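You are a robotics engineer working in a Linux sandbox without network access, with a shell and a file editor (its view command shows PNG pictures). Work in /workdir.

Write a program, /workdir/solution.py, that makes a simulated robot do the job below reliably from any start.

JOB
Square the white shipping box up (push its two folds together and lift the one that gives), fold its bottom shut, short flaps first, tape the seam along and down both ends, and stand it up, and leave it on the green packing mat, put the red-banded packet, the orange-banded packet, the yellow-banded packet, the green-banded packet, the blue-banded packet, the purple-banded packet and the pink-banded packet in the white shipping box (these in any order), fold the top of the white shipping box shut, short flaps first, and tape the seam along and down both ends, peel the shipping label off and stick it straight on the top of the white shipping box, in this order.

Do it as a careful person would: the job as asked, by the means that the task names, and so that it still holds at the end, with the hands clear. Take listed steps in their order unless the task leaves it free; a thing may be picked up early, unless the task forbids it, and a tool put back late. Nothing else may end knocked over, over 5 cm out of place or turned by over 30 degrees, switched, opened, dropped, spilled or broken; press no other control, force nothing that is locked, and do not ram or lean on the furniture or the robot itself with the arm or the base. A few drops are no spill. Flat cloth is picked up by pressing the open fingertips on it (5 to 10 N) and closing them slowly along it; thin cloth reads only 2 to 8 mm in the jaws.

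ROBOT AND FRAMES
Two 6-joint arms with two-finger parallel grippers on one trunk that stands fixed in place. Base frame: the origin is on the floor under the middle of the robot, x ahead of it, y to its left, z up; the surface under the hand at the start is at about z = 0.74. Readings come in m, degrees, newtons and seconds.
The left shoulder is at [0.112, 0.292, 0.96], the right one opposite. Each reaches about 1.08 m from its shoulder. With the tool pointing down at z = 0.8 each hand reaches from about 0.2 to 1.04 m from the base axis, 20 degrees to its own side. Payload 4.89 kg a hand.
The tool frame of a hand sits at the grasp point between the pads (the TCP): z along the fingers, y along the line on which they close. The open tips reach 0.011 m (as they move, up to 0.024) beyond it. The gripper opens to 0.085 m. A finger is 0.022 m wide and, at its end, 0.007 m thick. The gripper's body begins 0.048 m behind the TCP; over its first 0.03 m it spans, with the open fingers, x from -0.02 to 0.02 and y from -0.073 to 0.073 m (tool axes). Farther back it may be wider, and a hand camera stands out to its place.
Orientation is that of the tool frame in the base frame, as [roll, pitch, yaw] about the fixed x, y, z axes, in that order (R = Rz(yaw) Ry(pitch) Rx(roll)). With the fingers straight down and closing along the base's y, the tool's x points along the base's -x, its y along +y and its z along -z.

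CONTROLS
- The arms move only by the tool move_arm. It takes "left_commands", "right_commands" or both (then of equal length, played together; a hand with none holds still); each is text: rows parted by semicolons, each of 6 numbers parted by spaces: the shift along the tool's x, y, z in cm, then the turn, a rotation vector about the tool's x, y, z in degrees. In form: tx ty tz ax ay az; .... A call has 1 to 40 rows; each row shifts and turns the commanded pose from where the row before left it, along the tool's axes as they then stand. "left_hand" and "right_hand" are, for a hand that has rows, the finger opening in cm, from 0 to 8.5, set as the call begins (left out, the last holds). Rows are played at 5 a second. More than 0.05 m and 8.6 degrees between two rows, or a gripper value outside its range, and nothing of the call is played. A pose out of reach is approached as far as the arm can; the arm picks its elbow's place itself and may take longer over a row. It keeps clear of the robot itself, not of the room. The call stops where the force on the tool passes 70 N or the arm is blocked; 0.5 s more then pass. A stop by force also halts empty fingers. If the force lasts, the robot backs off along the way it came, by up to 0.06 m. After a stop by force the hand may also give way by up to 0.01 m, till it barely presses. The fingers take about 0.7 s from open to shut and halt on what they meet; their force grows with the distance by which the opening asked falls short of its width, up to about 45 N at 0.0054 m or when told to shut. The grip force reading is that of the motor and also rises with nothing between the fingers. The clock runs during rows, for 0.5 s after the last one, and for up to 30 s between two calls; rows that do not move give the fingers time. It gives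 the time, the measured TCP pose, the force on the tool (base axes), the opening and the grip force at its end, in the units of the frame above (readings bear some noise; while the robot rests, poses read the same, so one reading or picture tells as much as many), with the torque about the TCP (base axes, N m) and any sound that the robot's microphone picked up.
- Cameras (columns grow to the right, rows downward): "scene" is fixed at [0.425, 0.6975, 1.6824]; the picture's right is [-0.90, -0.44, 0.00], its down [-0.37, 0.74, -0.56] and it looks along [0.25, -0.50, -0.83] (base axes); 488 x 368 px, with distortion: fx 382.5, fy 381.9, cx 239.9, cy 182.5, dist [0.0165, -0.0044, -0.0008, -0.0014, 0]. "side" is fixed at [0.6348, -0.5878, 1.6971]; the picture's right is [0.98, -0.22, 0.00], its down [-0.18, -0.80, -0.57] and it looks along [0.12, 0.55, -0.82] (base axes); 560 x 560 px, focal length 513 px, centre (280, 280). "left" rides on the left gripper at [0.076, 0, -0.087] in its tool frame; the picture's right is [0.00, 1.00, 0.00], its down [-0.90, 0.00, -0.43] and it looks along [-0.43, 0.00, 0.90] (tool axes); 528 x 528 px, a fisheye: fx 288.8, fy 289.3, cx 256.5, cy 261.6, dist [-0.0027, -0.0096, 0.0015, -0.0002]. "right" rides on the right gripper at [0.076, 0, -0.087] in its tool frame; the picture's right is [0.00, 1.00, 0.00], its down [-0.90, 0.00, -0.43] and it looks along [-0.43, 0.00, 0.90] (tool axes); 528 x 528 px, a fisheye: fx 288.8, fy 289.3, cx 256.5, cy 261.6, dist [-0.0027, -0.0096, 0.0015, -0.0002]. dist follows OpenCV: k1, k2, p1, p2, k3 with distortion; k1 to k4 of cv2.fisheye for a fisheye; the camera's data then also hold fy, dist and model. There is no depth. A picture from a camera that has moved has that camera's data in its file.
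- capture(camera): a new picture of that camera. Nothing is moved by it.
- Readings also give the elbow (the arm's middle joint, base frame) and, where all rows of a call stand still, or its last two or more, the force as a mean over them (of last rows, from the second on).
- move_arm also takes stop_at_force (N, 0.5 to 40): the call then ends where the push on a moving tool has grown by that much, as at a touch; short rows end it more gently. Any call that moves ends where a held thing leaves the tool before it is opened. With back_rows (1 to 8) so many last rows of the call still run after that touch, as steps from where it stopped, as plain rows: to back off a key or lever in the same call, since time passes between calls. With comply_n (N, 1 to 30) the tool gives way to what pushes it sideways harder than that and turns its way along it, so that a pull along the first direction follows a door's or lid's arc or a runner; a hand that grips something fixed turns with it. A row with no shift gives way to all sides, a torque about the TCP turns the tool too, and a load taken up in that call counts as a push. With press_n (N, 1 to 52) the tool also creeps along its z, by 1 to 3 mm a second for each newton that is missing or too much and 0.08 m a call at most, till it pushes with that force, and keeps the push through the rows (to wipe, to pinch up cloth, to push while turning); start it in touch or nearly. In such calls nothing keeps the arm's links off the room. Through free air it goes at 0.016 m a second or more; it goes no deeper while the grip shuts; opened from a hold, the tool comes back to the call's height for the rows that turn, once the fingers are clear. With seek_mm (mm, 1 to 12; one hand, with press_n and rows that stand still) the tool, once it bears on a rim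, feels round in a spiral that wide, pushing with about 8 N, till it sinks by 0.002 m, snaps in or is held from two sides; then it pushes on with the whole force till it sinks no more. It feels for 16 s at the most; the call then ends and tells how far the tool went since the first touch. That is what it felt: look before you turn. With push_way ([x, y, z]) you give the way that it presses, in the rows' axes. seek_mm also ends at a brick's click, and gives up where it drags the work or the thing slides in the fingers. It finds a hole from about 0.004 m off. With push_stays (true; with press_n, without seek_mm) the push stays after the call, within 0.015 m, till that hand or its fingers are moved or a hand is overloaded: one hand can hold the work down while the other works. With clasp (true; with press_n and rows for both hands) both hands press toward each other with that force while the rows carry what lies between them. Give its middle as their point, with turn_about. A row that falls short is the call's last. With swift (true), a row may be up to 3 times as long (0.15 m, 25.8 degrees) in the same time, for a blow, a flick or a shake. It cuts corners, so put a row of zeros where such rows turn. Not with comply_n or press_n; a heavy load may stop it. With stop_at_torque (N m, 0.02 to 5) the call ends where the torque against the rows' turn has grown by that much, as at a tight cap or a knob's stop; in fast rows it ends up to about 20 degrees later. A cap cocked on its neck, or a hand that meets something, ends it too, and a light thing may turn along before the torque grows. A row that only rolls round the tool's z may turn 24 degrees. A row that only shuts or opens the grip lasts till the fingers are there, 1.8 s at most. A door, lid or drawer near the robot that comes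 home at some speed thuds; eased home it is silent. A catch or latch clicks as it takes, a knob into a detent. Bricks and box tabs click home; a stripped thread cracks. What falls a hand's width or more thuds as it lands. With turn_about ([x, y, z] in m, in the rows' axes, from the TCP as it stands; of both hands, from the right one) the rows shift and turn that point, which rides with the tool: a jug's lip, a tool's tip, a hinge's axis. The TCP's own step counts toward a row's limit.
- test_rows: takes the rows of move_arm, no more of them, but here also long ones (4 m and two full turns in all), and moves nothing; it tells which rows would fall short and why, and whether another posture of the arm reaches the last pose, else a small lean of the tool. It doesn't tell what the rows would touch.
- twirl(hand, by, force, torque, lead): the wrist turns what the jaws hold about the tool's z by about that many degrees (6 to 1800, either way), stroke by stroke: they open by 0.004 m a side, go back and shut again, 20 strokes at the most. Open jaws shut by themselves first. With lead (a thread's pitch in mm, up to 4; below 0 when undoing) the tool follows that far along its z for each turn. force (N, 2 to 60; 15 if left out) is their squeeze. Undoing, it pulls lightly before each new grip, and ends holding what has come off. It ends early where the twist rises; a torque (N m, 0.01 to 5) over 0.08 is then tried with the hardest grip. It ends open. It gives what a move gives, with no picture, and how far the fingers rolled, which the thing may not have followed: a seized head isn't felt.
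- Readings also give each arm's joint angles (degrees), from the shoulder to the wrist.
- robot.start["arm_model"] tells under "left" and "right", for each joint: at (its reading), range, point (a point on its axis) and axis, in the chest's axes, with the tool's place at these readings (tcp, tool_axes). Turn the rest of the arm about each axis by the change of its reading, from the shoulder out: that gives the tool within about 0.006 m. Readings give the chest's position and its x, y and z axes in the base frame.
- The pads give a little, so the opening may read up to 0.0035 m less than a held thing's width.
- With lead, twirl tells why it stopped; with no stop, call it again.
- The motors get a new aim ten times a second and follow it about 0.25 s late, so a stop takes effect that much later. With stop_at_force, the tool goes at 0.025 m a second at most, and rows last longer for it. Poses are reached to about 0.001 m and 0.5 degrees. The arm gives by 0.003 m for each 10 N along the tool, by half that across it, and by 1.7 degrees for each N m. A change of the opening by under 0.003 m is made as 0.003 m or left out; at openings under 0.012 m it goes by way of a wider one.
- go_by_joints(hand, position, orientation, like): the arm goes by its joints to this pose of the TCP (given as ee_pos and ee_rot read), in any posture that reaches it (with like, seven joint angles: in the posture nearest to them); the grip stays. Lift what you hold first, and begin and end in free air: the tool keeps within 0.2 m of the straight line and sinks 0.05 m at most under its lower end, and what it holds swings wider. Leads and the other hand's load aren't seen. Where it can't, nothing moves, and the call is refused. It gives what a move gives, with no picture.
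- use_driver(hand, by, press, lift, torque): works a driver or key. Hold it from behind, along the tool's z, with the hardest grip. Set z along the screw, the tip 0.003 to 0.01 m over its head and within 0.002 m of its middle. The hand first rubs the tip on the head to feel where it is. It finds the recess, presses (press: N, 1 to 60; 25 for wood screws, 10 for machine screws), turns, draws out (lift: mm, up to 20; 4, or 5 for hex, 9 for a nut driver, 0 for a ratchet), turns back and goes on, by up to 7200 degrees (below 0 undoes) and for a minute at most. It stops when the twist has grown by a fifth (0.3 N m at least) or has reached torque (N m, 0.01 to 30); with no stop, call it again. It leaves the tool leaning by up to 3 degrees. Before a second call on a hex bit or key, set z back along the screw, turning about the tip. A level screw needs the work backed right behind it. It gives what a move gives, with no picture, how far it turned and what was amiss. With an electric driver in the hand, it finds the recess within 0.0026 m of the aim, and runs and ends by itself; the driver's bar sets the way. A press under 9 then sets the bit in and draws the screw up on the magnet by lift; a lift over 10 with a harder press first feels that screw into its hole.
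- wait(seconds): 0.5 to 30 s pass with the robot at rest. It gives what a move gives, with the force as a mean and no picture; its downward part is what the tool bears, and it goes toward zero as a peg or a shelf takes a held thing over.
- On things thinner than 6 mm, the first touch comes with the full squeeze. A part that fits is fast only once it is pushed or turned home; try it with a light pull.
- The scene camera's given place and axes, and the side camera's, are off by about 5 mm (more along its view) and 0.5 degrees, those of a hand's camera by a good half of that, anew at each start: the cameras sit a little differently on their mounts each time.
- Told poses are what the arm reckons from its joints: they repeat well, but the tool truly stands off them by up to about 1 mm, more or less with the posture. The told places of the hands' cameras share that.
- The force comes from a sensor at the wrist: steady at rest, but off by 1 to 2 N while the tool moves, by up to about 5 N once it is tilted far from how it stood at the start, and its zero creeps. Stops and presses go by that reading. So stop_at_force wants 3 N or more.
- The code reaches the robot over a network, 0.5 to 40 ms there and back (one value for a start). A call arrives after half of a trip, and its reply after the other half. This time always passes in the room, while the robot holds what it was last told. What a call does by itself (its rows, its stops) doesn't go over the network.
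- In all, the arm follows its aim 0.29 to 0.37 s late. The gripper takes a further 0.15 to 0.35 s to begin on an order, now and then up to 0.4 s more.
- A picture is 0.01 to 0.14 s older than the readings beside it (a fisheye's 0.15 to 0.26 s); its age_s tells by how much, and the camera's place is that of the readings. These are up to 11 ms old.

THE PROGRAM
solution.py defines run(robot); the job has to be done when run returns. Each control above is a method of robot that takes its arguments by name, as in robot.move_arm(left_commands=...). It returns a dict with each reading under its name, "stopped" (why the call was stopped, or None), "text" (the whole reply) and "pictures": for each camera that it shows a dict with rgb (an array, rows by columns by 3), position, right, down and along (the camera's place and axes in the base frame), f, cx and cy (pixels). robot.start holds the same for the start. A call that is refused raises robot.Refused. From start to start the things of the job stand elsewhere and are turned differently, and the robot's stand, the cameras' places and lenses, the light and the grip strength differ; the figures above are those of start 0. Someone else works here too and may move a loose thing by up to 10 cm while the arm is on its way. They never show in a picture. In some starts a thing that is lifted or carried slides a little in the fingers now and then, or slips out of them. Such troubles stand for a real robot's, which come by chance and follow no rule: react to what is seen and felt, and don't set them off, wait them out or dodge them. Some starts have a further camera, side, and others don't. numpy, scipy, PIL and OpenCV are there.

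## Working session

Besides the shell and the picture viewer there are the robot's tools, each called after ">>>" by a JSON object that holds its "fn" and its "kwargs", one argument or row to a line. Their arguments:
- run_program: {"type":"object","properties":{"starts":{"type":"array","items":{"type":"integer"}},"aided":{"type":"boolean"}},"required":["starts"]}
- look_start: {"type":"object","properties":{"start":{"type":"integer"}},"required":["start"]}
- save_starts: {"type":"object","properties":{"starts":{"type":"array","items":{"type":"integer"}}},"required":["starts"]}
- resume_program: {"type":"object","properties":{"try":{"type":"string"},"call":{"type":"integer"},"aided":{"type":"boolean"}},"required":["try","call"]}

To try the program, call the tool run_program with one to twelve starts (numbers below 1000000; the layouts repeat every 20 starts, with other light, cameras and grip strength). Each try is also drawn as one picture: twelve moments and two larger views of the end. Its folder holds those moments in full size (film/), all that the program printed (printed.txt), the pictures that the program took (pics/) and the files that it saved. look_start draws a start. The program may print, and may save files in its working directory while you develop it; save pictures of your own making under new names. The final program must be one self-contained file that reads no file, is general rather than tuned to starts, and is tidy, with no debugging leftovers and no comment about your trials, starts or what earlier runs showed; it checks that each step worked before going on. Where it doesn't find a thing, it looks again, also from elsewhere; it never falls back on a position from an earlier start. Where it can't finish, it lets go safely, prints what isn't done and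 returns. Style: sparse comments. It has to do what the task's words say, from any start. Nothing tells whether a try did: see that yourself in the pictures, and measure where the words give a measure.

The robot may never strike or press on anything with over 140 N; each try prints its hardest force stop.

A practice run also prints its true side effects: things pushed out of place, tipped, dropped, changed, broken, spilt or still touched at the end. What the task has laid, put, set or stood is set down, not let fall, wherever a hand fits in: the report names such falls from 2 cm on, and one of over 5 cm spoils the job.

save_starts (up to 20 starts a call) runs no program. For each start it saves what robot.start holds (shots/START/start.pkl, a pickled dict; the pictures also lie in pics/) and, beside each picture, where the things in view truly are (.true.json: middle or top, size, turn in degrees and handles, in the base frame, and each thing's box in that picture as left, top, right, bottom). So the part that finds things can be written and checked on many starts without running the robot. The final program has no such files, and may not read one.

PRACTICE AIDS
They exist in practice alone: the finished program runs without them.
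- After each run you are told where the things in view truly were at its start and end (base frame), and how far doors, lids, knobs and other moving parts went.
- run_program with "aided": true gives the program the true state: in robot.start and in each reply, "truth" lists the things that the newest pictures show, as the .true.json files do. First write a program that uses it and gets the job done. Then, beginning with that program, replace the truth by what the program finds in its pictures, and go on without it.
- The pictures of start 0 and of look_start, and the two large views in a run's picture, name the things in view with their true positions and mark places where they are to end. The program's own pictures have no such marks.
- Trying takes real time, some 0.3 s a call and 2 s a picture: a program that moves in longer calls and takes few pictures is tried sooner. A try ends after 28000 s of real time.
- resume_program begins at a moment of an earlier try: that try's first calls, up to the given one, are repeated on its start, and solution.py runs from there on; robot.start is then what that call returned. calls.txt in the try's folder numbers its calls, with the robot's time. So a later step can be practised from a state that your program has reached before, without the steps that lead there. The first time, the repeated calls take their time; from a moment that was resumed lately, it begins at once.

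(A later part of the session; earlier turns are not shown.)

```bash
cd /workdir && cat src/c_views.py src/d_eyes.py
```

```text
# ---------------------------------------------------------------- pictures

CAMERA = frame([0.076, 0, -0.087], rot(Y, -25.5) @ rot(Z, 90))


def looking(hand, eye, target, up):
    """Tool pose whose camera looks from eye at target, or from as near to eye as the arm reaches."""
    eye = np.array(eye, float)
    for _ in range(4):
        z = unit(target - eye)
        x = unit(np.cross(z, up))
        pose = frame(eye, np.c_[x, np.cross(z, x), z]) @ inv(CAMERA)
        eye += (within_reach(hand, pose) - pose)[:3, 3]
    return within_reach(hand, pose)


def above(value, limit, width):
    """A soft test, from -1 to 1."""
    return np.clip((value - limit) / width, -1, 1)


class View:
    """A picture of a hand's fisheye camera, straightened, with the box's white as (1, 1, 1)."""
    FOCAL, HALF = 260, 350

    def __init__(self, picture, white, opening):
        self.eye = np.array(picture['position'])
        self.axes = Rotation.from_matrix(np.c_[picture['right'], picture['down'], picture['along']]).as_matrix()
        v, u = np.mgrid[-self.HALF:self.HALF, -self.HALF:self.HALF] / self.FOCAL
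        self.rays = np.dstack([u, v, np.ones_like(u)]) @ self.axes.T
        off = np.hypot(u, v) + 1e-9
        angle = np.arctan(off)
        bend = angle * np.polyval([*picture['dist'][::-1], 1], angle ** 2) / off
        u, v = u * bend, v * bend
        column, row = np.float32([u * picture['f'] + picture['cx'], v * picture['fy'] + picture['cy']])
        beside_tips = abs(u) - 4.2 * opening
        fingers = v > np.interp(beside_tips, [-0.17, -0.12, 0.13, 0.22], [0.55, 0.09, 0.09, 0.27])
        edge = len(picture['rgb']) - 2
        self.seen = ~fingers & (angle < 0.93) & (np.minimum(column, row) > 1) & (np.maximum(column, row) < edge)
        rgb = cv2.GaussianBlur(np.float32(picture['rgb'] / white), (0, 0), 0.7)
        self.rgb = cv2.remap(rgb, column, row, cv2.INTER_LINEAR)
        self.hue, self.saturation, self.value = cv2.split(cv2.cvtColor(self.rgb, cv2.COLOR_RGB2HSV))

    def pixels(self, points):
        q = (points - self.eye) @ self.axes
        return q[..., :2] / np.maximum(q[..., 2:], 0.01) * self.FOCAL + self.HALF

    def on(self, plane, where=slice(None)):
        """Where the pixels' rays meet a plane, in its own x and y."""
        eye, rays = apply(inv(plane), self.eye), self.rays[where] @ plane[:3, :3]
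        return eye[:2] + rays[..., :2] * eye[2] / np.maximum(-rays[..., 2:], 1e-3)

    def tint(self, hue, spread, saturation):
        """Above zero where the picture has that colour."""
        near = above(spread, abs(wrap(self.hue - hue)), 4)
        return np.minimum.reduce([near, above(self.saturation, saturation, 0.07), above(self.value, 0.1, 0.03)])

    def cover(self, shape, pose):
        mask = np.zeros(self.seen.shape, np.uint8)
        for part in shape:
            hull = cv2.convexHull(np.int32(self.pixels(apply(pose, part)) * 16))
            cv2.fillConvexPoly(mask, hull, 1, cv2.LINE_8, 4)
        return mask

    def rim(self, mask):
        """The rows and columns of the outline of a mask's largest patch, as far as it is in sight."""
        contours = cv2.findContours(np.uint8(mask & self.seen), cv2.RETR_EXTERNAL, cv2.CHAIN_APPROX_NONE)[0]
        if not contours:
            return None
        column, row = cv2.convexHull(max(contours, key=cv2.contourArea))[:, 0].T
        free = cv2.erode(np.uint8(self.seen), np.ones((5, 5)), borderValue=0)[row, column] > 0
        return (row[free], column[free]) if free.sum() > 20 else None

    def blobs(self, mask, plane):
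        """The outlines of a mask's patches on a plane, the largest first."""
        contours = cv2.findContours(np.uint8(mask & self.seen), cv2.RETR_EXTERNAL, cv2.CHAIN_APPROX_NONE)[0]
        outlines = [np.float32(self.on(plane, (c[:, 0, 1], c[:, 0, 0]))) for c in contours if len(c) > 12]
        return sorted(outlines, key=cv2.contourArea, reverse=True)


class Evidence:
    """Views with a map each: 1 where the thing shows, -1 where something else does, 0 where one can't tell."""

    def __init__(self, views, judge):
        self.maps = [(view, np.float32(judge(view) * view.seen)) for view in views]

    def score(self, shape, pose):
        return sum(cv2.sumElems(cv2.copyTo(votes, view.cover(shape, pose)))[0] for view, votes in self.maps)

    def contrast(self, shape, pose):
        """From -1 to 1: how well the outline of the shape follows that of the thing."""
        agreeing = voting = 0
        for view, votes in self.maps:
            mask, brush = view.cover(shape, pose), np.ones((13, 13), np.uint8)
            band = (cv2.dilate(mask, brush) - cv2.erode(mask, brush)) * (2.0 * mask - 1)
            agreeing += np.sum(band * votes)
            voting += np.sum(abs(band * votes))
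        return agreeing / (voting + 50)

    def fit(self, shape, guess, span=0.0, turns=(0,), axis=Z):
        """The best pose, sliding across the guess's axis and turning about it: over a grid, then in ever finer steps."""
        def pose(p):
            return guess @ frame(p[0] * X + p[1] * np.cross(axis, X), rot(axis, p[2]))

        def merit(p):
            return self.score(shape, pose(p)) - 8000 * np.hypot(p[0], p[1])

        offsets = np.linspace(-span, span, 2 * int(span / 0.03) + 1)
        best = max((np.array([x, y, turn]) for x in offsets for y in offsets for turn in turns), key=merit)
        top = merit(best)
        steps = (np.array([step for step in np.ndindex(3, 3, 3) if step != (1, 1, 1)]) - 1) * [0.008, 0.008, 4]
        while steps[:, 0].max() > 0.0004:
            before = top
            for step in steps:
                while (tried := merit(best + step)) > top:
                    best, top = best + step, tried
            if top == before:
                steps /= 2
        return pose(best)


def white_of(picture):
    """The colour of the flat box in the middle of a picture; the table's wood stands in for overexposed channels."""
    middle = picture['rgb'][194:334, 194:334].reshape(-1, 3)
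    white = np.median(middle[middle.sum(1) >= np.percentile(middle.sum(1), 70)], axis=0)
    colours = np.float32(picture['rgb']).reshape(-1, 3)
    wood = colours[colours[:, 0] > 1.5 * colours[:, 2] + 10]
    if white.max() > 248 and len(wood):
        by_wood = np.median(wood, axis=0) / [0.66, 0.519, 0.375]
        white = np.where(white > 248, np.maximum(white, by_wood * white[2] / by_wood[2]), white)
    return white


# ---------------------------------------------------------------- shapes, as lists of convex parts

def block(xs, ys, zs):
    return np.array([[x, y, z] for x in xs for y in ys for z in zs])


def standing(depth, short, long):
    """The box with its upper flaps at these angles; depth is from the middle of its walls to the table."""
    parts = [block((-HALF_W, HALF_W), (-HALF_L, HALF_L), (-depth, HALF_H))]
    for turn, out, half, angle in ((0, HALF_W, 0.13, long), (90, HALF_L, 0.085, short)):
        flap = apply(frame([out, 0, HALF_H], rot(Y, -angle)), block((-0.003, 0), (-half, half), (0, FLAP)))
        parts += [flap @ rot(Z, turn), flap @ rot(Z, turn + 180)]
    return parts


def lying(far):
    return [block((-OPEN_END, far), (-HALF_L, HALF_L), (-HALF_W, HALF_W))]


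def placed(shape, x, y, yaw):
    return planar(x, y, TABLE - np.vstack(shape)[:, 2].min(), yaw)


MAT = [block((-0.1725, 0.1725), (-0.235, 0.235), [0])]
FLAT = [block((-OPEN_END, OPEN_END), (-FLAT_HALF, FLAT_HALF), (0, 0.006))]
HUB = np.array([0.1275, 0.028, 0.025])
HUB_RADIUS = 0.0355
HUB_DISC = np.array([HUB_RADIUS * rot(Z, turn)[0] for turn in range(0, 360, 10)])
HANDLE = block((-0.059, 0.068), (-0.0105, 0.0105), (-0.014, 0.015)) - HUB
LABEL = [block((-0.06, 0.06), (-0.046, 0.046), [0])]
LABEL_HEIGHT = TABLE + 0.075


# ---------------------------------------------------------------- finding things

# Hue, its spread and the least saturation of each packet's band.
BANDS = {'red': (2, 12, 0.45), 'orange': (26, 10, 0.6), 'yellow': (52, 12, 0.45), 'green': (143, 25, 0.42),
         'blue': (217, 20, 0.35), 'purple': (268, 22, 0.27), 'pink': (330, 17, 0.2)}
ELSEWHERE = [(0, 0), (-0.1, 0.08), (0.1, -0.08), (-0.1, -0.12), (0.08, 0.12)]


def pale(view):
    """White card; in the shade it takes on some colour from round about."""
    return above(0.18 + 0.2 * np.maximum(0.55 - view.value, 0), view.saturation, 0.07) * (view.value > 0.17)


def gun_blue(view):
    return view.tint(218, 22, 0.24)


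class Eyes:
    def __init__(self, arms):
        self.arms = arms
        self.white = {}
        self.mat = None

    def views(self, hands):
        views = []
        for hand in hands:
            picture = self.arms.robot.capture(camera=hand)['pictures'][hand]
            if self.mat is None:
                self.white[hand] = white_of(picture)
            views.append(View(picture, self.white[hand], self.arms.opening(hand)))
        return views

    def look_down(self, target, height, spread=0.22, back=0.03, hands=SIDE):
        """The cameras on the target, each from its own side."""
        self.arms.travel({hand: looking(hand, target + [-back, SIDE[hand] * spread, height],
                                        target - SIDE[hand] * 0.2 * spread * Y, SIDE[hand] * Y) for hand in hands},
                         grip=None if any(map(self.arms.holds, hands)) else 0.085)
        return self.views(hands)

    def search(self, what, find, target, *stance, **options):
        """Look at the target, then round it, till find gives an answer."""
        for x, y in ELSEWHERE:
            found = find(self.look_down(target + [x, y, 0], *stance, **options))
            if found is not None:
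                return found
        raise Trouble('%s is nowhere to be seen' % what)

    def on_table(self, view):
        return np.all(abs(view.on(self.mat)) < [0.178, 0.62], axis=-1)

    def box_evidence(self, views):
        """The floor and the leaflet are pale too, so pale counts only with the table behind it."""
        return Evidence(views, lambda view: np.minimum(pale(view), self.on_table(view)))

    def find_mat(self):
        middle = planar(0.77, 0, TABLE, 0)

        def judge(view):
            near = np.all(abs(view.on(middle)) < [0.35, 0.5], axis=-1)
            return near * (np.maximum(view.tint(150, 25, 0.2), 0) - np.maximum(view.tint(30, 20, 0.25), 0))

        def find(views):
            evidence = Evidence(views, judge)
            mat = evidence.fit(MAT, middle, 0.18)
            return planar(*mat[:3, 3], 0) if evidence.contrast(MAT, mat) > 0.5 else None

        self.mat = self.search('the mat', find, middle[:3, 3], 0.48, back=0.08)

    def find_box(self, options, hands=SIDE):
        """Of the shapes that the box may have, each with a guess at its pose, the one that it has, and its pose."""
        def find(views):
            evidence = self.box_evidence(views)
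            fits = [(shape, evidence.fit(shape, guess, 0.12, (0, -25, 25))) for shape, guess in options]
            shape, pose = max(fits, key=lambda fit: evidence.score(*fit) + 150 * (fit is fits[0]))
            return (shape, pose) if evidence.contrast(shape, pose) > 0.45 else None

        for _ in range(2):
            top = apply(options[0][1], np.vstack(options[0][0]))[:, 2].max()
            target = np.append(options[0][1][:2, 3], top)
            height = np.interp(top - TABLE, [0, 0.19], [0.42, 0.29])
            shape, pose = self.search('the box', find, target, height, hands=hands)
            if shape is options[0][0] and gap(pose, options[0][1])[0] < 0.05:
                break
            options = [(shape, pose)] + [option for option in options if option[0] is not shape]
        return shape, pose

    def box_is_at(self, shape, box, hands):
        distance, turn = gap(box, self.box_evidence(self.views(hands)).fit(shape, box, 0.06))
        trace('at', distance, turn)
        return distance < 0.015 and turn < 7

    def tape_is_whole(self, box):
        views = self.look_down(box[:3, 3] + 0.03 * Z, 0.2, 0.32)
        for view, side in zip(views, SIDE.values()):
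            seam = [[0, side * y, LID] for y in np.arange(0, 0.127, 0.006)]
            end = [[0, side * HALF_L, LID - down] for down in np.arange(0.008, 0.043, 0.006)]
            column, row = np.clip(view.pixels(apply(box, seam + end)).T.round().astype(int), 0, 2 * View.HALF - 1)
            if view.tint(30, 20, 0.2)[row, column].min() < 0:
                return False
        return True

    def gun_in(self, views):
        plane = planar(*self.mat[:2, 3], TABLE + GUN_HEIGHT + HUB[2], 0)
        evidence = Evidence(views, gun_blue)
        for outline in views[0].blobs(gun_blue(views[0]) > 0, plane)[:4]:
            centre, radius = cv2.minEnclosingCircle(outline)
            if 0.03 < radius < 0.043 and cv2.contourArea(outline) > 0.0028:
                hub = evidence.fit([HUB_DISC, HANDLE], plane @ frame([*centre, 0]), turns=range(-180, 180, 6))
                if evidence.contrast([HANDLE], hub) > 0.4:
                    return hub @ frame(-HUB)
        return None

    def find_gun(self):
        self.arms.rest(['left'])
        return self.search('the tape gun', self.gun_in, apply(self.mat, [0.02, -0.31, 0.04]), 0.36, 0.04, 0.05, ['right'])

    def gun_below(self):
        return self.gun_in(self.views(['right']))

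    def hold_on_gun(self):
        """The tool's pose on the gun, which may have sagged or slid between the fingers: from the hub's outline."""
        view, = self.views(['right'])
        tool_pose, pivot = self.arms.pose('right'), frame(GUN_GRASP[:3, 3])

        def held(p):
            return pivot @ frame([p[0], 0, p[1]], rot(Y, -1000 * p[2])) @ inv(pivot) @ GUN_GRASP

        def misfit(p, rim):
            radii = np.linalg.norm(view.on(tool_pose @ inv(held(p)) @ frame(HUB + p[3] * Y), rim), axis=1)
            return np.append(radii - HUB_RADIUS, 0.3 * p[:2])

        guess = [0, 0, 0.008, 0]
        near = np.linalg.norm(view.on(tool_pose @ inv(held(guess)) @ frame(HUB)), axis=-1) < 0.09
        rim = view.rim(near & (view.rgb[..., 2] > 1.25 * view.rgb[..., 0]))
        if rim is not None:
            fit = least_squares(misfit, guess, args=(rim,), loss='soft_l1', f_scale=0.001, x_scale=0.001)
            trace('hub', fit.x, np.percentile(abs(fit.fun), 80))
            if np.percentile(abs(fit.fun), 80) < 0.002:
                return held(fit.x)
        return None

    @staticmethod
    def band_in(view, name, height, allowed):
        """The pose of the packet with that band, lying at that height and at a place that is allowed."""
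        for outline in view.blobs(view.tint(*BANDS[name]) > 0, planar(0, 0, height + 0.016, 0))[:6]:
            m = cv2.moments(cv2.convexHull(outline * 1000))
            place = np.array([m['m10'], m['m01'], 0]) / (1000 * m['m00'] + 1) + height * Z
            if 350 < m['m00'] < 3000 and allowed(place):
                return planar(*place, wrap(np.degrees(np.arctan2(2 * m['mu11'], m['mu20'] - m['mu02'])) / 2 + 90, 180))
        return None

    def packets_in(self, view, names, box):
        def outside(place):
            toward_eye = [place + s * (view.eye - place) for s in np.linspace(0, 0.4, 30)]
            hidden = np.all(abs(apply(inv(box), toward_eye)) < [HALF_W + 0.006, HALF_L + 0.006, OPEN_END], axis=1)
            return not hidden.any() and np.all(abs(place - self.mat[:3, 3] - 0.08 * X) < [0.3, 0.75, 1])

        poses = {name: self.band_in(view, name, TABLE, outside) for name in names}
        return {name: pose for name, pose in poses.items() if pose is not None}

    def find_packets(self, names, box):
        found = {}
        for x, y in ELSEWHERE + [(-0.05, -0.25), (0.08, -0.3)]:
            view, = self.look_down(apply(self.mat, [0.03 + x, 0.37 + y, 0]), 0.44, 0.02, 0.06, ['left'])
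            found.update(self.packets_in(view, [name for name in names if name not in found], box))
            if len(found) == len(names):
                break
        return found

    def packet_below(self, name, box):
        return self.packets_in(self.views(['left'])[0], [name], box).get(name)

    def packets_inside(self, box):
        def inside(place):
            return np.all(abs(apply(inv(box), place)[:2]) < [HALF_W, HALF_L])

        view, = self.look_down(box[:3, 3], 0.33, 0.02, 0.0, ['left'])
        poses = {name: self.band_in(view, name, box[2, 3] + FLOOR, inside) for name in BANDS}
        return {name: pose for name, pose in poses.items() if pose is not None}

    def label_in(self, views):
        """The label on its feeder, with x pointing away from its free end."""
        def paper(view):
            bright = np.minimum(above(0.16, view.saturation, 0.06), above(view.value, 0.62, 0.15))
            return cv2.morphologyEx(bright, cv2.MORPH_CLOSE, np.ones((9, 9), np.uint8))

        plane = planar(*self.mat[:2, 3], LABEL_HEIGHT, 0)
        evidence = Evidence(views, paper)
        for outline in views[0].blobs(evidence.maps[0][1] > 0, plane)[:8]:
            centre, size, _ = cv2.minAreaRect(outline)
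            if np.all(abs(np.sort(size) - [0.096, 0.122]) < 0.018):
                label = evidence.fit(LABEL, plane @ frame([*centre, 0]), turns=range(-80, 81, 8))
                if evidence.contrast(LABEL, label) > 0.5:
                    return label
        return None

    def find_label(self):
        self.arms.rest(['left'])
        return self.search('the label', self.label_in, apply(self.mat, [0.05, -0.47, 0.075]), 0.3, 0.04, 0.08, ['right'])

    def label_below(self):
        return self.label_in(self.views(['right']))

    def label_is_on(self, spot):
        """Whether the label's print shows there."""
        self.arms.rest(['right'])
        view, = self.look_down(spot[:3, 3], 0.22, 0.04, 0.05, ['left'])
        inside = np.all(abs(view.on(spot)) < [0.055, 0.04], axis=-1)
        return np.mean(view.value[inside] < 0.7 * np.median(view.value[inside])) > 0.04
```

```bash
cd /workdir && cat src/e_box.py src/f_tape.py
```

```text
# ---------------------------------------------------------------- handling the box

def drag_flat(arms, flat, goal, confirm):
    """Slide the flat box over the mat under two fingertips."""
    def spot(hand, height):
        side = SIDE[hand]
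        return fingertips([-0.015, side * 0.13, height], [0.15, -side * 0.25, -1], -X)

    arms.travel({hand: flat @ spot(hand, 0.12) for hand in SIDE}, grip=0)
    confirm()
    arms.fly({hand: flat @ spot(hand, 0.03) for hand in SIDE})
    idle = {hand: arms.force(hand) for hand in SIDE}
    arms.move({hand: flat @ spot(hand, 0.007) for hand in SIDE}, step=0.008, still=3)
    for hand in SIDE:
        arms.press(hand, -Z, 9, 0.0003, idle[hand], 0.012)
    held = {hand: inv(flat) @ arms.aim[hand] for hand in SIDE}
    path = [blend('left', flat, goal, s) for s in np.linspace(0, 1, 7)[1:]]
    arms.move({hand: [M @ held[hand] for M in path] for hand in SIDE}, step=0.012)
    arms.shift(SIDE, 0.1 * Z, step=0.02)


def square_up(arms, flat, confirm):
    """Push the folds together, lift the right one and bend it past square, so that it springs back to square."""
    def fold(hand, y, height, lean):
        inward = -SIDE[hand]
        z, face = np.array([0, inward * sin(lean), -cos(lean)]), np.array([0, inward * cos(lean), sin(lean)])
        return flat @ fingertips(np.array([0, y, height]) - 0.007 * face, z, -X)

    def left(angle, push):
        lean = np.interp(angle, [15, 50, 90], [10, 20, 35])
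        return fold('left', 0.215 - push, 0.0035 + 0.014 * max(0, sin(lean) - 0.17), lean)

    def right(angle, push, inset):
        arm = 0.17 - inset
        return fold('right', -0.045 - arm * cos(angle) + push, np.interp(angle, [10, 50], [0.0025, 0.004]) + arm * sin(angle), 10)

    arms.travel({'left': fold('left', 0.225, 0.1, 10), 'right': fold('right', -0.225, 0.1, 10)}, grip=0)
    confirm()
    arms.descend({'left': fold('left', 0.224, 0.0035, 10), 'right': fold('right', -0.224, 0.0084, 10)})
    arms.move({'left': left(2, 0.014), 'right': right(2, 0.014, 0)}, step=0.005)
    arc = [(6, .014, 0), (12, .012, 0), (20, .008, 0), (30, .005, 0), (40, .004, 0), (50, .003, .002),
           (60, .002, .004), (70, .001, .006), (80, .001, .008), (88, 0, .009)]
    arms.move({'left': [left(*step[:2]) for step in arc], 'right': [right(*step) for step in arc]}, step=0.015)
    arms.go('left', [shifted(arms.aim['left'], flat[:3, :3] @ [0, 0.06, 0.06]), fold('left', 0.365, 0.2, 10)])
    arms.go('right', [right(angle, 0, 0.011) for angle in (100, 110, 120, 128, 134)], step=0.012)
    arms.wait(12)
    arms.shift(['right'], 0.08 * Z, step=0.006)
    arms.shift(['right'], [0, -0.1, 0.08])


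def carry(arms, box, goal, confirm, rolling=None):
    """Clasp the box by its ends and set it down at goal; given its shape, also roll it over, away from the robot."""
    ahead = unit(X - Z)
    lean, camera_side = (47, 1) if rolling else (36, -1)

    def clasp(hand, out):
        inward = -SIDE[hand] * Y
        z, face = cos(lean) * ahead + sin(lean) * inward, cos(lean) * inward - sin(lean) * ahead
        return fingertips(-inward * (HALF_L + out) - 0.027 * ahead - 0.011 * face, z, camera_side * face, 0.05)

    def let_go(across):
        arms.shift(SIDE, -0.014 * Z, step=0.002, touch=3)
        arms.move({hand: shifted(arms.aim[hand], side * 0.025 * across + 0.003 * Z) for hand, side in SIDE.items()}, step=0.01)
        arms.move({hand: within_reach(hand, shifted(arms.aim[hand], side * 0.04 * across + 0.15 * Z))
                   for hand, side in SIDE.items()})

    arms.travel({hand: within_reach(hand, shifted(box @ clasp(hand, 0.045), 0.13 * Z)) for hand in SIDE},
                grip=0.05)
    confirm()
    arms.descend({hand: box @ clasp(hand, 0.02) for hand in SIDE})
    idle = {hand: arms.force(hand) for hand in SIDE}
    arms.move({hand: box @ clasp(hand, -0.005) for hand in SIDE}, step=0.008, still=3)
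    squeeze = np.mean([side * (arms.force(hand) - idle[hand]) @ box[:3, 1] for hand, side in SIDE.items()])
    if squeeze < 6:
        arms.move({hand: box @ clasp(hand, 0.04) for hand in SIDE})
        raise Trouble('the hands did not find the ends of the box')

    path = []
    for s in np.linspace(0, 1, 16):
        R = rot(Z, yaw_of(box) + s * (yaw_of(goal) - yaw_of(box))) @ rot(Y, 90 * s if rolling else 0)
        p = box[:3, 3] + s * (goal[:3, 3] - box[:3, 3])
        if rolling:
            p[2] = TABLE - np.min(np.vstack(rolling) @ R[2])
        path.append(frame(p + 0.008 * Z, R))
    arms.move({hand: [M @ clasp(hand, -0.005) for M in path] for hand in SIDE}, step=0.02, turn=6.1, still=2)
    let_go(goal[:3, 1])


def fold_short_flaps(arms, box, bend, confirm):
    """Both at once, so that their pushes cancel; bent far in and held, they stay about level."""
    def at(hand, angle, out=0.002):
        outward = SIDE[hand] * Y
        along, normal = cos(angle) * Z - sin(angle) * outward, cos(angle) * outward + sin(angle) * Z
        lean = np.interp(angle, [0, 90, 130, 165], [35, 30, 22, 9])
        point = 0.1317 * outward + 0.047 * Z + 0.068 * along
        return box @ touching(point, normal, -sin(lean) * outward - cos(lean) * Z, outward, out)

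    arms.travel({hand: shifted(at(hand, 0, 0.04), 0.07 * Z) for hand in SIDE}, grip=0)
    confirm()
    arms.move({hand: at(hand, 0, 0.012) for hand in SIDE}, step=0.02)
    blocked = arms.move({hand: [at(hand, a) for a in np.linspace(0, bend, 16)] for hand in SIDE}, step=0.006, touch=22)
    trace('BLOCKED short') if blocked else 0
    arms.wait(12)
    arms.move({hand: [at(hand, a, 0.004) for a in (125, 100, 75, 50)] for hand in SIDE}, step=0.015)
    arms.move({hand: shifted(arms.aim[hand], SIDE[hand] * 0.06 * box[:3, 1] + 0.09 * Z) for hand in SIDE})


def fold_long_flaps(arms, box, confirm):
    """Both at once. They catch on short flaps that stand too high."""
    def at(hand, angle, out=0.002):
        outward, own_side = SIDE[hand] * box[:3, 0], SIDE[hand] * Y
        along, normal = cos(angle) * Z - sin(angle) * outward, cos(angle) * outward + sin(angle) * Z
        point = box[:3, 3] + 0.0867 * outward + 0.051 * Z + 0.066 * along
        return touching(point, normal, -sin(38) * own_side - cos(38) * Z, outward, out)

    arms.travel({hand: within_reach(hand, shifted(at(hand, 0, 0.04), 0.08 * Z)) for hand in SIDE}, grip=0)
    confirm()
    arms.move({hand: at(hand, 0, 0.014) for hand in SIDE}, step=0.02)
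    caught = arms.move({hand: [at(hand, a) for a in np.linspace(0, 50, 6)] for hand in SIDE}, step=0.005, touch=18)
    if caught:
        arms.move({hand: at(hand, 0, 0.03) for hand in SIDE}, step=0.01)
    else:
        arms.move({hand: [at(hand, a) for a in np.linspace(60, 92, 4)] for hand in SIDE}, step=0.008)
        arms.wait(8)
        arms.move({hand: [at(hand, a, 0.004) for a in (75, 60, 45, 30)] for hand in SIDE}, step=0.012)
    arms.move({hand: shifted(arms.aim[hand], [0, SIDE[hand] * 0.08, 0.08]) for hand in SIDE})
    if caught:
        raise Trouble('the long flaps caught on the short ones')


# ---------------------------------------------------------------- taping

ROLLER_PUSH = 7
GUN_GRASP = tool([0.045, 0, 0], [sin(30), 0, -cos(30)], X)


def gun_grasp(gun, about=GUN_GRASP[:3, 3]):
    """The grasp on the lying gun, turned by the few degrees that keep the last joint off its stop."""
    for turn in (0, 2, -2, *range(4, 20, 2)):
        pose = gun @ frame(about, rot(Z, turn)) @ frame(-about) @ GUN_GRASP
        if all(in_reach('right', shifted(pose, up * Z)) for up in (0, 0.06, 0.12)):
            return pose
    raise Trouble('the tape gun is out of reach')


def gun_carry_pose(grasp):
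    p = np.array([min(grasp[0, 3], 0.68), grasp[1, 3], 1.1])
    z = unit([1, 0, -1])
    return tool(p, z, rot(z, 0.9 * roll_of('right', grasp)) @ -wrist('right', p, z)[1])


def grip_gun(arms, gun, look):
    grasp = gun_grasp(gun)
    arms.travel({'left': arms.rest_pose('left'), 'right': gun_carry_pose(grasp)})
    arms.fly({'right': shifted(grasp, 0.12 * Z)}, grip=0.085)
    seen = look()
    if seen is None or gap(seen, gun)[0] > 0.03:
        raise Trouble('the tape gun has moved')
    grasp = gun_grasp(seen)
    arms.go('right', shifted(grasp, 0.05 * Z), grip=0.055, still=2)
    if not arms.lower({'right': grasp}, 15):
        raise Trouble('the fingers landed on the tape gun')
    arms.grip('right', 0)
    if not 0.016 < arms.opening('right') < 0.027:
        arms.grip('right', 0.055)
        raise Trouble('the fingers missed the handle of the tape gun')
    return seen


def lift_gun(arms, gun):
    grasp = gun_grasp(gun)
    arms.go('right', [shifted(grasp, 0.12 * Z), gun_carry_pose(grasp)], step=0.025, carrying=True)


def put_gun_back(arms, gun):
    grasp = gun_grasp(gun, ROLL * X)
    arms.fly({'right': [gun_carry_pose(grasp), shifted(grasp, 0.12 * Z), shifted(grasp, 0.07 * Z)]}, step=0.03, carrying=True)
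    arms.lower({'right': shifted(grasp, -0.003 * Z)}, 9, step=0.003, carrying=True)
    arms.grip('right', 0.055)
    arms.go('right', [shifted(grasp, 0.12 * Z), gun_carry_pose(grasp)])


def hold_down(arms, over, onto, grip, force):
    arms.fly({'left': over}, grip=grip)
    idle = arms.force('left')
    arms.go('left', onto, step=0.008, still=3)
    arms.press('left', -Z, force, 0.0004, idle, 0.02)


def tape_seam(arms, box, hold_on_gun, confirm):
    """One strip, up the right end, along the seam and down the left end."""
    held = GUN_GRASP

    def measure():
        nonlocal held
        held = hold_on_gun()
        if held is None:
            raise Trouble('the tape gun does not sit in the hand as it should')

    def gun(y, z, lean, x=0.0):
        R = rot(X, -lean) @ np.c_[-Z, -Y, -X]
        return box @ frame(np.array([x, y, z]) - R @ ROLLER, R) @ held

    def across(y, height):
        return box @ fingertips([0, y, height + 0.0055], [0, -sin(30), -cos(30)], Y, 0.085)

    def beside(height):
        z = box[:3, :3] @ unit([-0.75, -0.6, -1])
        return touching(apply(box, [0.071, 0.085, height]), Z, z, -X)

    def land(into, give):
        into, idle = box[:3, :3] @ into, arms.force('right')
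        arms.shift(['right'], 0.005 * into, step=0.003, still=3, carrying=True)
        arms.press('right', into, ROLLER_PUSH, give, idle, 0.03)
        return into, ROLLER_PUSH, give, idle

    def roll(push, *strokes):
        for stroke in strokes:
            arms.shift(['right'], box[:3, :3] @ stroke, step=0.006, still=3, carrying=True)
            arms.press('right', *push, 0.012)

    def steer(*poses):
        measure()
        arms.go('right', [gun(*pose) for pose in poses], step=0.008, turn=5, still=3, carrying=True)

    wall, top = HALF_L + ROLLER_RADIUS, LID + ROLLER_RADIUS
    arms.fly({'right': gun(-wall - 0.04, 0.08, -25)}, step=0.03, carrying=True)
    arms.travel({'left': across(0.1, 0.19)}, grip=0.085)
    confirm()
    measure()
    hold_down(arms, across(0.1, 0.12), across(0.1, LID - 0.006), 0.085, 26)
    arms.go('right', gun(-wall - 0.02, 0.004, -50), step=0.02, carrying=True)
    steer((-wall - 0.004, 0.004, -50))
    roll(land(Y, 0.001), 0.022 * Z, 0.022 * Z)
    steer((-wall - 0.003, 0.048, -50), (-wall - 0.003, 0.058, -35), (-wall + 0.001, top + 0.001, -15),
          (-HALF_L, top + 0.004, 8), (-0.117, top + 0.004, 22))
    push = land(-Z, 0.0005)
    roll(push, 0.025 * Y, 0.028 * Y)
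    arms.go('left', [across(0.1, LID + 0.01), across(0.12, 0.11)], step=0.012)
    hold_down(arms, [beside(0.12), beside(0.07)], beside(LID - 0.003), 0, 24)
    roll(push, 0.05 * Y, 0.05 * Y, 0.05 * Y, 0.04 * Y)
    steer((0.124, top + 0.004, 22), (HALF_L + 0.004, top + 0.004, 40), (wall + 0.003, top - 0.003, 60),
          (wall + 0.004, 0.048, 70))
    roll(land(-Y, 0.001), -0.023 * Z, -0.023 * Z)
    steer((wall + 0.004, 0.002, 70), (wall + 0.012, 0.002, 45))
    arms.go('right', [gun(wall + 0.04, 0.04, 42), gun(wall + 0.01, 0.12, 38, -0.01),
                      gun(0.05, 0.14, 30, -0.04), gun(-0.14, 0.14, 0, -0.02)], step=0.03, carrying=True)
    arms.go('left', [beside(LID + 0.01), shifted(beside(0.13), 0.08 * Y)], step=0.015)
```

```bash
cd /workdir && cat dev/job.py dev/watch.py dev/logs.py dev/pic.py dev/show.py dev/mockrun.py solution.py; ls dev runs | head -120
```

```text
import glob
import numpy as np
np.set_printoptions(precision=4,suppress=True,linewidth=200)
def trace(*a): print(*[np.round(v,4) if isinstance(v,(np.ndarray,float)) else v for v in a])
for _f in sorted(glob.glob('/workdir/src/*.py')): exec(compile(open(_f).read(),_f,'exec'))
def things(arms): return {t['name'].replace('white shipping ',''):t for t in arms.reply.get('truth',[])}
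def tell(arms,tag=''):
    th=things(arms)
    o=' '.join('%s=%.0f'%(''.join(w[0] for w in n.split()[1:]).upper()+('k' if 'back' in n else ''),t['now']) for n,t in sorted(th.items()) if 'now' in t and abs(t['now'])>0.6)
    for k in('box','box inside'):
        if k in th: o+=' %s %s %s'%(k,th[k].get('centre',th[k].get('top')),th[k]['yaw'])
    print('%s t=%.0f'%(tag,arms.reply['clock']),o)
def snap(arms,c='side'):
    r=arms.robot.capture(camera=c); arms.reply=dict(arms.reply,truth=r.get('truth',[])); return r

def true_mat(arms): return things(arms)['green packing mat']['top'][:2]
def true_flat(arms):
    t=things(arms)['box']; M=planar(*t['centre'][:2],TABLE,t['yaw']+90); return M@frame([0,-0.085,0])
def true_box(arms,z):
    t=things(arms)['box inside']; return planar(*t['top'][:2],z,wrap(t['yaw']+90,180))
def true_gun(t): return planar(*t['centre'][:2],TABLE+GUN_HEIGHT,t['yaw'])@frame([-0.091,-0.0185,0])
"""Runs the real program; with aid, compares what it saw with the truth and logs the pictures. Nothing of it steers."""
import job,pickle,time
from job import *
LOG=[]; S=dict(truth={},ids=[],n=0,job=None); ERR={}
def clock(): return round(S['job'].arms.reply['clock'])
def say(*a): print(clock(),*a)
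job.trace=lambda *a: LOG.append(dict(kind='trace',a=a)) if a[0] in('hub','at') else say(*[np.round(v,4) if isinstance(v,(np.ndarray,float,tuple)) else v for v in a])
def err(k,v,lim,*more):
    v=np.array(v,float); ERR[k]=np.maximum(ERR.get(k,0),abs(v))
    if np.any(abs(v)>lim): say('OFF',k,v.round(1),*more,'pic',[i[0] for i in S['ids']])
def d(p,q,per=360): return [*((p-q)[:2,3]*1000),wrap(yaw_of(p)-yaw_of(q),per)]
def tbox(shape):
    t=S['truth'].get('box inside')
    if t is None: return None
    M=placed(shape,*t['top'][:2],wrap(t['yaw']+90,180))
    if shape is FLAT: return M@frame([0.045,-0.085,0])
    if len(shape)==1: return M@frame([0.045 if shape[0][:,0].max()>0.1 else -0.045,0,0])
    return M
def angles(): return ' '.join('%s=%.0f'%(''.join(w[0] for w in n.split()[1:]),t['now']) for n,t in sorted(S['truth'].items()) if 'now' in t and abs(t['now'])>3 and abs(t['now']-90)>1.5)
class Robot:
    def __init__(s,r): s.r=r; s.start=r.start; s.Refused=r.Refused; s.calls=0; s.heard=[]
    def __getattr__(s,n):
        def f(**k):
            s.calls+=1; r=getattr(s.r,n)(**k)
            if n=='capture':
                S['truth'].update({t['name'].replace('white shipping ',''):t for t in r.get('truth',[])}); S['ids'].append((S['n'],k['camera'],S['job'].arms.opening(k['camera']))); S['n']+=1
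            for h in re.findall(r'heard: (.*)',r.get('text','')):
                s.heard.append(h)
                if not re.match('rip|snap',h): say('heard',h[:60],'call',s.calls)
            return r
        return f
def hook(cls,name,after,before=None):
    f=getattr(cls,name)
    def g(s,*a,**k):
        if before: before(s,*a)
        r=f(s,*a,**k); after(s,r,*a)
        if name!='views': LOG.append(dict(kind=name,ids=S['ids'],truth=S['truth'],mat=S['job'].eyes.mat,args=[x for x in a if isinstance(x,(np.ndarray,list,str)) and not(isinstance(x,list) and x and isinstance(x[0],View))],result=r))
        return r
    setattr(cls,name,g)
tp=lambda t: planar(*t['centre'][:2],TABLE,t['yaw'])
def fresh(s,*a): S['truth']={}; S['ids']=[]
def a_box(s,r,options,*a):
    b=tbox(r[0]); an=angles()
    if b is not None: err('box',d(r[1],b),[8,8,3.5])
    if r[0] is not options[0][0]: say('OTHER SHAPE',an,'pic',[i[0] for i in S['ids']])
    elif an!=S.get('an') and an: S['line'].append(an)
    S['an']=an
def a_at(s,r,shape,box,*a):
    b=tbox(shape)
    if not r or (b is not None and gap(b,box)[0]>0.009): say('box_is_at',r,'true off',b is not None and np.round(d(b,box)),'pic',[i[0] for i in S['ids']])
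def a_gun(s,r,*a):
    t=S['truth'].get('blue tape gun')
    if r is None: say('no gun',[i[0] for i in S['ids']])
    elif t: err('gun',d(r,true_gun(t)),[6,6,3])
def a_hold(s,r):
    t=S['truth'].get('blue tape gun')
    if r is None: say('no hold',[i[0] for i in S['ids']]); return
    G=s.arms.pose('right')@inv(r); sag=turn_between(GUN_GRASP,r)[1]
    S['line'].append('sag%.0f'%sag) if abs(sag-S.get('sag',99))>2.5 else 0; S['sag']=sag
    if t: err('hold',(apply(inv(G),t['centre'])-[0.091,0.0175,0])*1000,[5,5,5])
def a_packet(s,r,name,*a):
    t=S['truth'].get(name+'-banded packet')
    if r is None: say('no packet',name,t and t['centre'],[i[0] for i in S['ids']])
    elif t: err('packet',[*apply(inv(tp(t)),r[:3,3])[:2]*1000,d(r,tp(t),180)[2]],[4.5,7,9],name)
def a_packets(s,r,names,*a):
    if len(r)<len(names): say('packets missing',set(names)-set(r))
def a_label(s,r,*a):
    t=S['truth'].get('shipping label')
    if t: err('label',d(r,tp(t),90),[5,5,3])
def a_on(s,r,spot):
    t=S['truth'].get('shipping label'); b=tbox(S['job'].shape); b=S['job'].box if b is None else b
    say('label on',r,t and ((apply(inv(b),t['centre'])*1000).round(),round(wrap(t['yaw']-yaw_of(b),180),1),t['tilt'],t['foot_top_z']))
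hook(Eyes,'views',lambda *a:0,fresh); hook(Eyes,'find_box',a_box); hook(Eyes,'box_is_at',a_at); hook(Eyes,'gun_below',a_gun); hook(Eyes,'find_gun',a_gun)
hook(Eyes,'hold_on_gun',a_hold); hook(Eyes,'packet_below',a_packet); hook(Eyes,'find_packets',a_packets); hook(Eyes,'find_label',a_label); hook(Eyes,'label_is_on',a_on)
hook(Eyes,'label_below',lambda *a:0); hook(Eyes,'find_mat',lambda *a:0); hook(Eyes,'packets_inside',lambda s,r,*a:say('inside',list(r)))
hook(Eyes,'tape_is_whole',lambda s,r,*a: r or say('TAPE NOT WHOLE',[i[0] for i in S['ids']]))
_init,_steps,_attempt=Job.__init__,Job.steps,Job.attempt
def init(s,robot): _init(s,robot); S['job']=s
def steps(s):
    def w(n,f):
        def g():
            S['line']=[]; S['sag']=99; c=s.arms.robot.calls
            try: f()
            finally: S['all'].append('%s@%d[%s]'%(n.split()[0],c,'; '.join(S['line']))); pickle.dump(LOG,open('log.pkl','wb'))
        return n,g
    return [w(*x) for x in _steps(s)]
def attempt(s,*a):
    r=_attempt(s,*a)
    if not r: say('  (call %d)'%s.arms.robot.calls)
    return r
Job.__init__,Job.steps,Job.attempt=init,steps,attempt
_grip=job.lift_gun
def lift(arms,g): S['grip']=round(arms.reply['right_grip_force']); _grip(arms,g)
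job.lift_gun=lift
def run(robot):
    S['all']=[]; R=Robot(robot)
    try: job.run(R)
    finally: print(' '.join(S['all'])); print('grip',S.get('grip'),'t',clock(),'calls',R.calls,' '.join('%s%s'%(k,v.round().astype(int)) for k,v in ERR.items()))
import sys,glob,pickle,json; sys.path.insert(0,'/workdir/dev')
import numpy as np
from PIL import Image
from job import *
def picture(f):
    d=json.load(open(f.replace('.png','.json'))); d['rgb']=np.array(Image.open(f).convert('RGB')); d['file']=f; return d
def folder(run): return sorted(glob.glob('/workdir/runs/%s'%(run if '_' in run else run+'*')))[-1]
def files(run): return sorted((f for f in glob.glob(folder(run)+'/pics/*.png') if not f.split('/')[-1].startswith('000_')),key=lambda f:int(f.split('/')[-1].split('_')[0]))
def log(run): return [e for e in pickle.load(open(folder(run)+'/log.pkl','rb')) if e['kind']!='trace']
def entry(run,n): return [e for e in log(run) if n in [i[0] for i in e['ids']]][0]
class Still:
    def rest(s,h): pass
class Off(Eyes):
    """Eyes on the logged pictures of one entry."""
    def __init__(s,run):
        super().__init__(Still()); s.fs=files(run); s.white={h:white_of(picture(f)) for h,f in zip(SIDE,s.fs)}
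    def at(s,e): s.e=e; s.mat=e['mat']; return s
    def views(s,h=None): return [View(picture(s.fs[n]),s.white[h],o) for n,h,o in s.e['ids']]
    def look_down(s,*a,**k): return s.views()
import sys; sys.path.insert(0,'/workdir/dev')
from logs import *
from mont import mont
fs=files(sys.argv[1]); ns=[int(n) for n in sys.argv[2].split(',')]
mont([fs[n] for n in ns],'/workdir/v/m.png',min(len(ns),int(sys.argv[3]) if len(sys.argv)>3 else 3),int(sys.argv[4]) if len(sys.argv)>4 else 480)
import cv2,numpy as np
def overlay(E,shape,poses,size=450):
    out=[]
    for v,m in E.maps:
        im=np.dstack([(m*100+128)]*3).astype(np.uint8)
        for p,c in zip(poses,[(0,0,255),(0,255,0)]):
            cs=cv2.findContours(v.cover(shape,p),cv2.RETR_EXTERNAL,cv2.CHAIN_APPROX_NONE)[0]; cv2.drawContours(im,cs,-1,c,1)
        out.append(cv2.resize(im,(size,size),interpolation=cv2.INTER_AREA))
    return out
def sheet(ims,cols,name='/workdir/v/m.png'):
    ims=ims+[0*ims[0]]*(-len(ims)%cols)
    cv2.imwrite(name,np.vstack([np.hstack(ims[i:i+cols]) for i in range(0,len(ims),cols)]))
import sys; sys.path.insert(0,'/workdir/dev')
from mock import *
import json,glob
job.trace=lambda *a:None
SAG=float(sys.argv[1]); pv=frame(GUN_GRASP[:3,3]); HELD=pv@frame(R=rot(Y,-SAG))@inv(pv)@GUN_GRASP
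class Fake(job.Eyes):
    def views(s,h): pass
    def find_mat(s): s.look_down(np.array([0.77,0,TABLE]),0.48,back=0.08)
    def find_box(s,c,hands=SIDE):
        shape,g=c[0]; top=g[2,3]+np.vstack(shape)[:,2].max()
        s.look_down(np.array([*g[:2,3],top]),np.interp(top-TABLE,[0,0.19],[0.42,0.29]),hands=hands); return c[0]
    def box_is_at(s,*a): return True
    def find_gun(s): s.arms.rest(['left']); s.look_down(apply(s.mat,[0.02,-0.31,0.04]),0.36,0.04,0.05,['right']); s.arms.width=0.022; return s.gun_below()
    def gun_below(s): return s.mat@frame([-0.078,-0.327,GUN_HEIGHT])
    def hold_on_gun(s): return HELD
    def tape_is_whole(s,box): s.look_down(box[:3,3]+0.03*Z,0.2,0.32); return True
    def find_packets(s,names,box):
        s.arms.width=0.043; s.look_down(apply(s.mat,[0.03,0.37,0]),0.44,0.02,0.06,['left'])
        return {n:s.P[n] for n in names}
    def packet_below(s,n,box): return s.P[n]
    def find_label(s): s.arms.rest(['left']); s.look_down(apply(s.mat,[0.05,-0.47,0.075]),0.3,0.04,0.08,['right']); return s.label_below()
    def label_below(s): t=s.T['shipping label']; return planar(*t['centre'][:2],LABEL_HEIGHT,t['yaw']+90)
    def label_is_on(s,spot): s.look_down(spot[:3,3],0.22,0.04,0.05,['left']); return True
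class M2(Mock):
    def force(s,h): s.ticks+=1; return SIDE[h]*np.array([-5,10.,0])*s.n
    def holds(s,h): return True
    def move(s,*a,**k): s.n+=1; return super().move(*a,**k)
orig={n:getattr(job,n) for n in 'carry drag_flat square_up fold_short_flaps fold_long_flaps grip_gun lift_gun tape_seam put_gun_back drag_packet grip_packet stow_packet peel_label lay_label'.split()}
for st in map(int,sys.argv[2:]):
    T={}
    for f in glob.glob(f'/workdir/shots/{st}/pics/*.true.json'):
        for t in json.load(open(f))['things']: T[t['name']]=t
    mat=T['green packing mat']['top'][:2]
    J=Job.__new__(Job); J.arms=a=M2(mat); J.eyes=Fake(a); J.eyes.T=T; J.eyes.mat=planar(*mat,TABLE,0); J.shape=FLAT; J.doubted=J.gun_home=None
    J.eyes.P={n:planar(*T[n+'-banded packet']['centre'][:2],TABLE,T[n+'-banded packet']['yaw']) for n in BANDS}
    def wrapfn(name):
        f=orig[name]
        def g(*x,**k):
            a.tag=a.step+'/'+name
            if name=='tape_seam': a.gun=HELD
            r=f(*x,**k); a.gun=None; a.tag=a.step+('packet' if 'packet' in name else '')
            if name=='drag_packet':
                p=x[1]; w=(x[2]-p[:3,3])*[1,1,0]; print('  drag',p[:2,3]); p[:3,3]+=unit(w)*min(0.16,np.linalg.norm(w))
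            return r
        setattr(job,name,g)
    for n in orig: wrapfn(n)
    for (name,f),short in zip(J.steps(),'sq fb tb up packet ft tt label'.split()):
        a.step=a.tag=short; f()
    print(st,mat,' '.join(r for r in a.report(0.004) if 'gun:feeder' not in r and 'back:feeder' not in r and 'square_up' not in r))
import sys; sys.path.insert(0,'/workdir/dev')
from watch import run
dev:
__pycache__
base.py
col.py
full.py
job.py
kin.py
logs.py
mock.py
mockrun.py
mont.py
ortho.py
pic.py
show.py
steps.py
truth_eyes.py
watch.py

runs:
002_start0
003_start4
004_start0
005_start0
006_start0
007_start0
008_start0
009_start0
010_start0
011_start0
012_start0
013_start0
014_start0
015_start0
016_start0
017_start0
018_start0
019_start0
020_start0
021_start0
022_start0
023_start0
024_start0
025_start0
026_start0
027_start0
028_start1
028_start10
028_start7
028_start8
029_start0
030_start0
031_start0
032_start0
033_start0
034_start0
035_start0
036_start0
037_start0
038_start0
039_start0
040_start0
041_start0
042_start0
042_start21
042_start43
043_start43
044_start0
044_start43
045_start0
046_start0
047_start0
048_start0
049_start101
049_start102
049_start104
049_start105
049_start107
049_start108
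```

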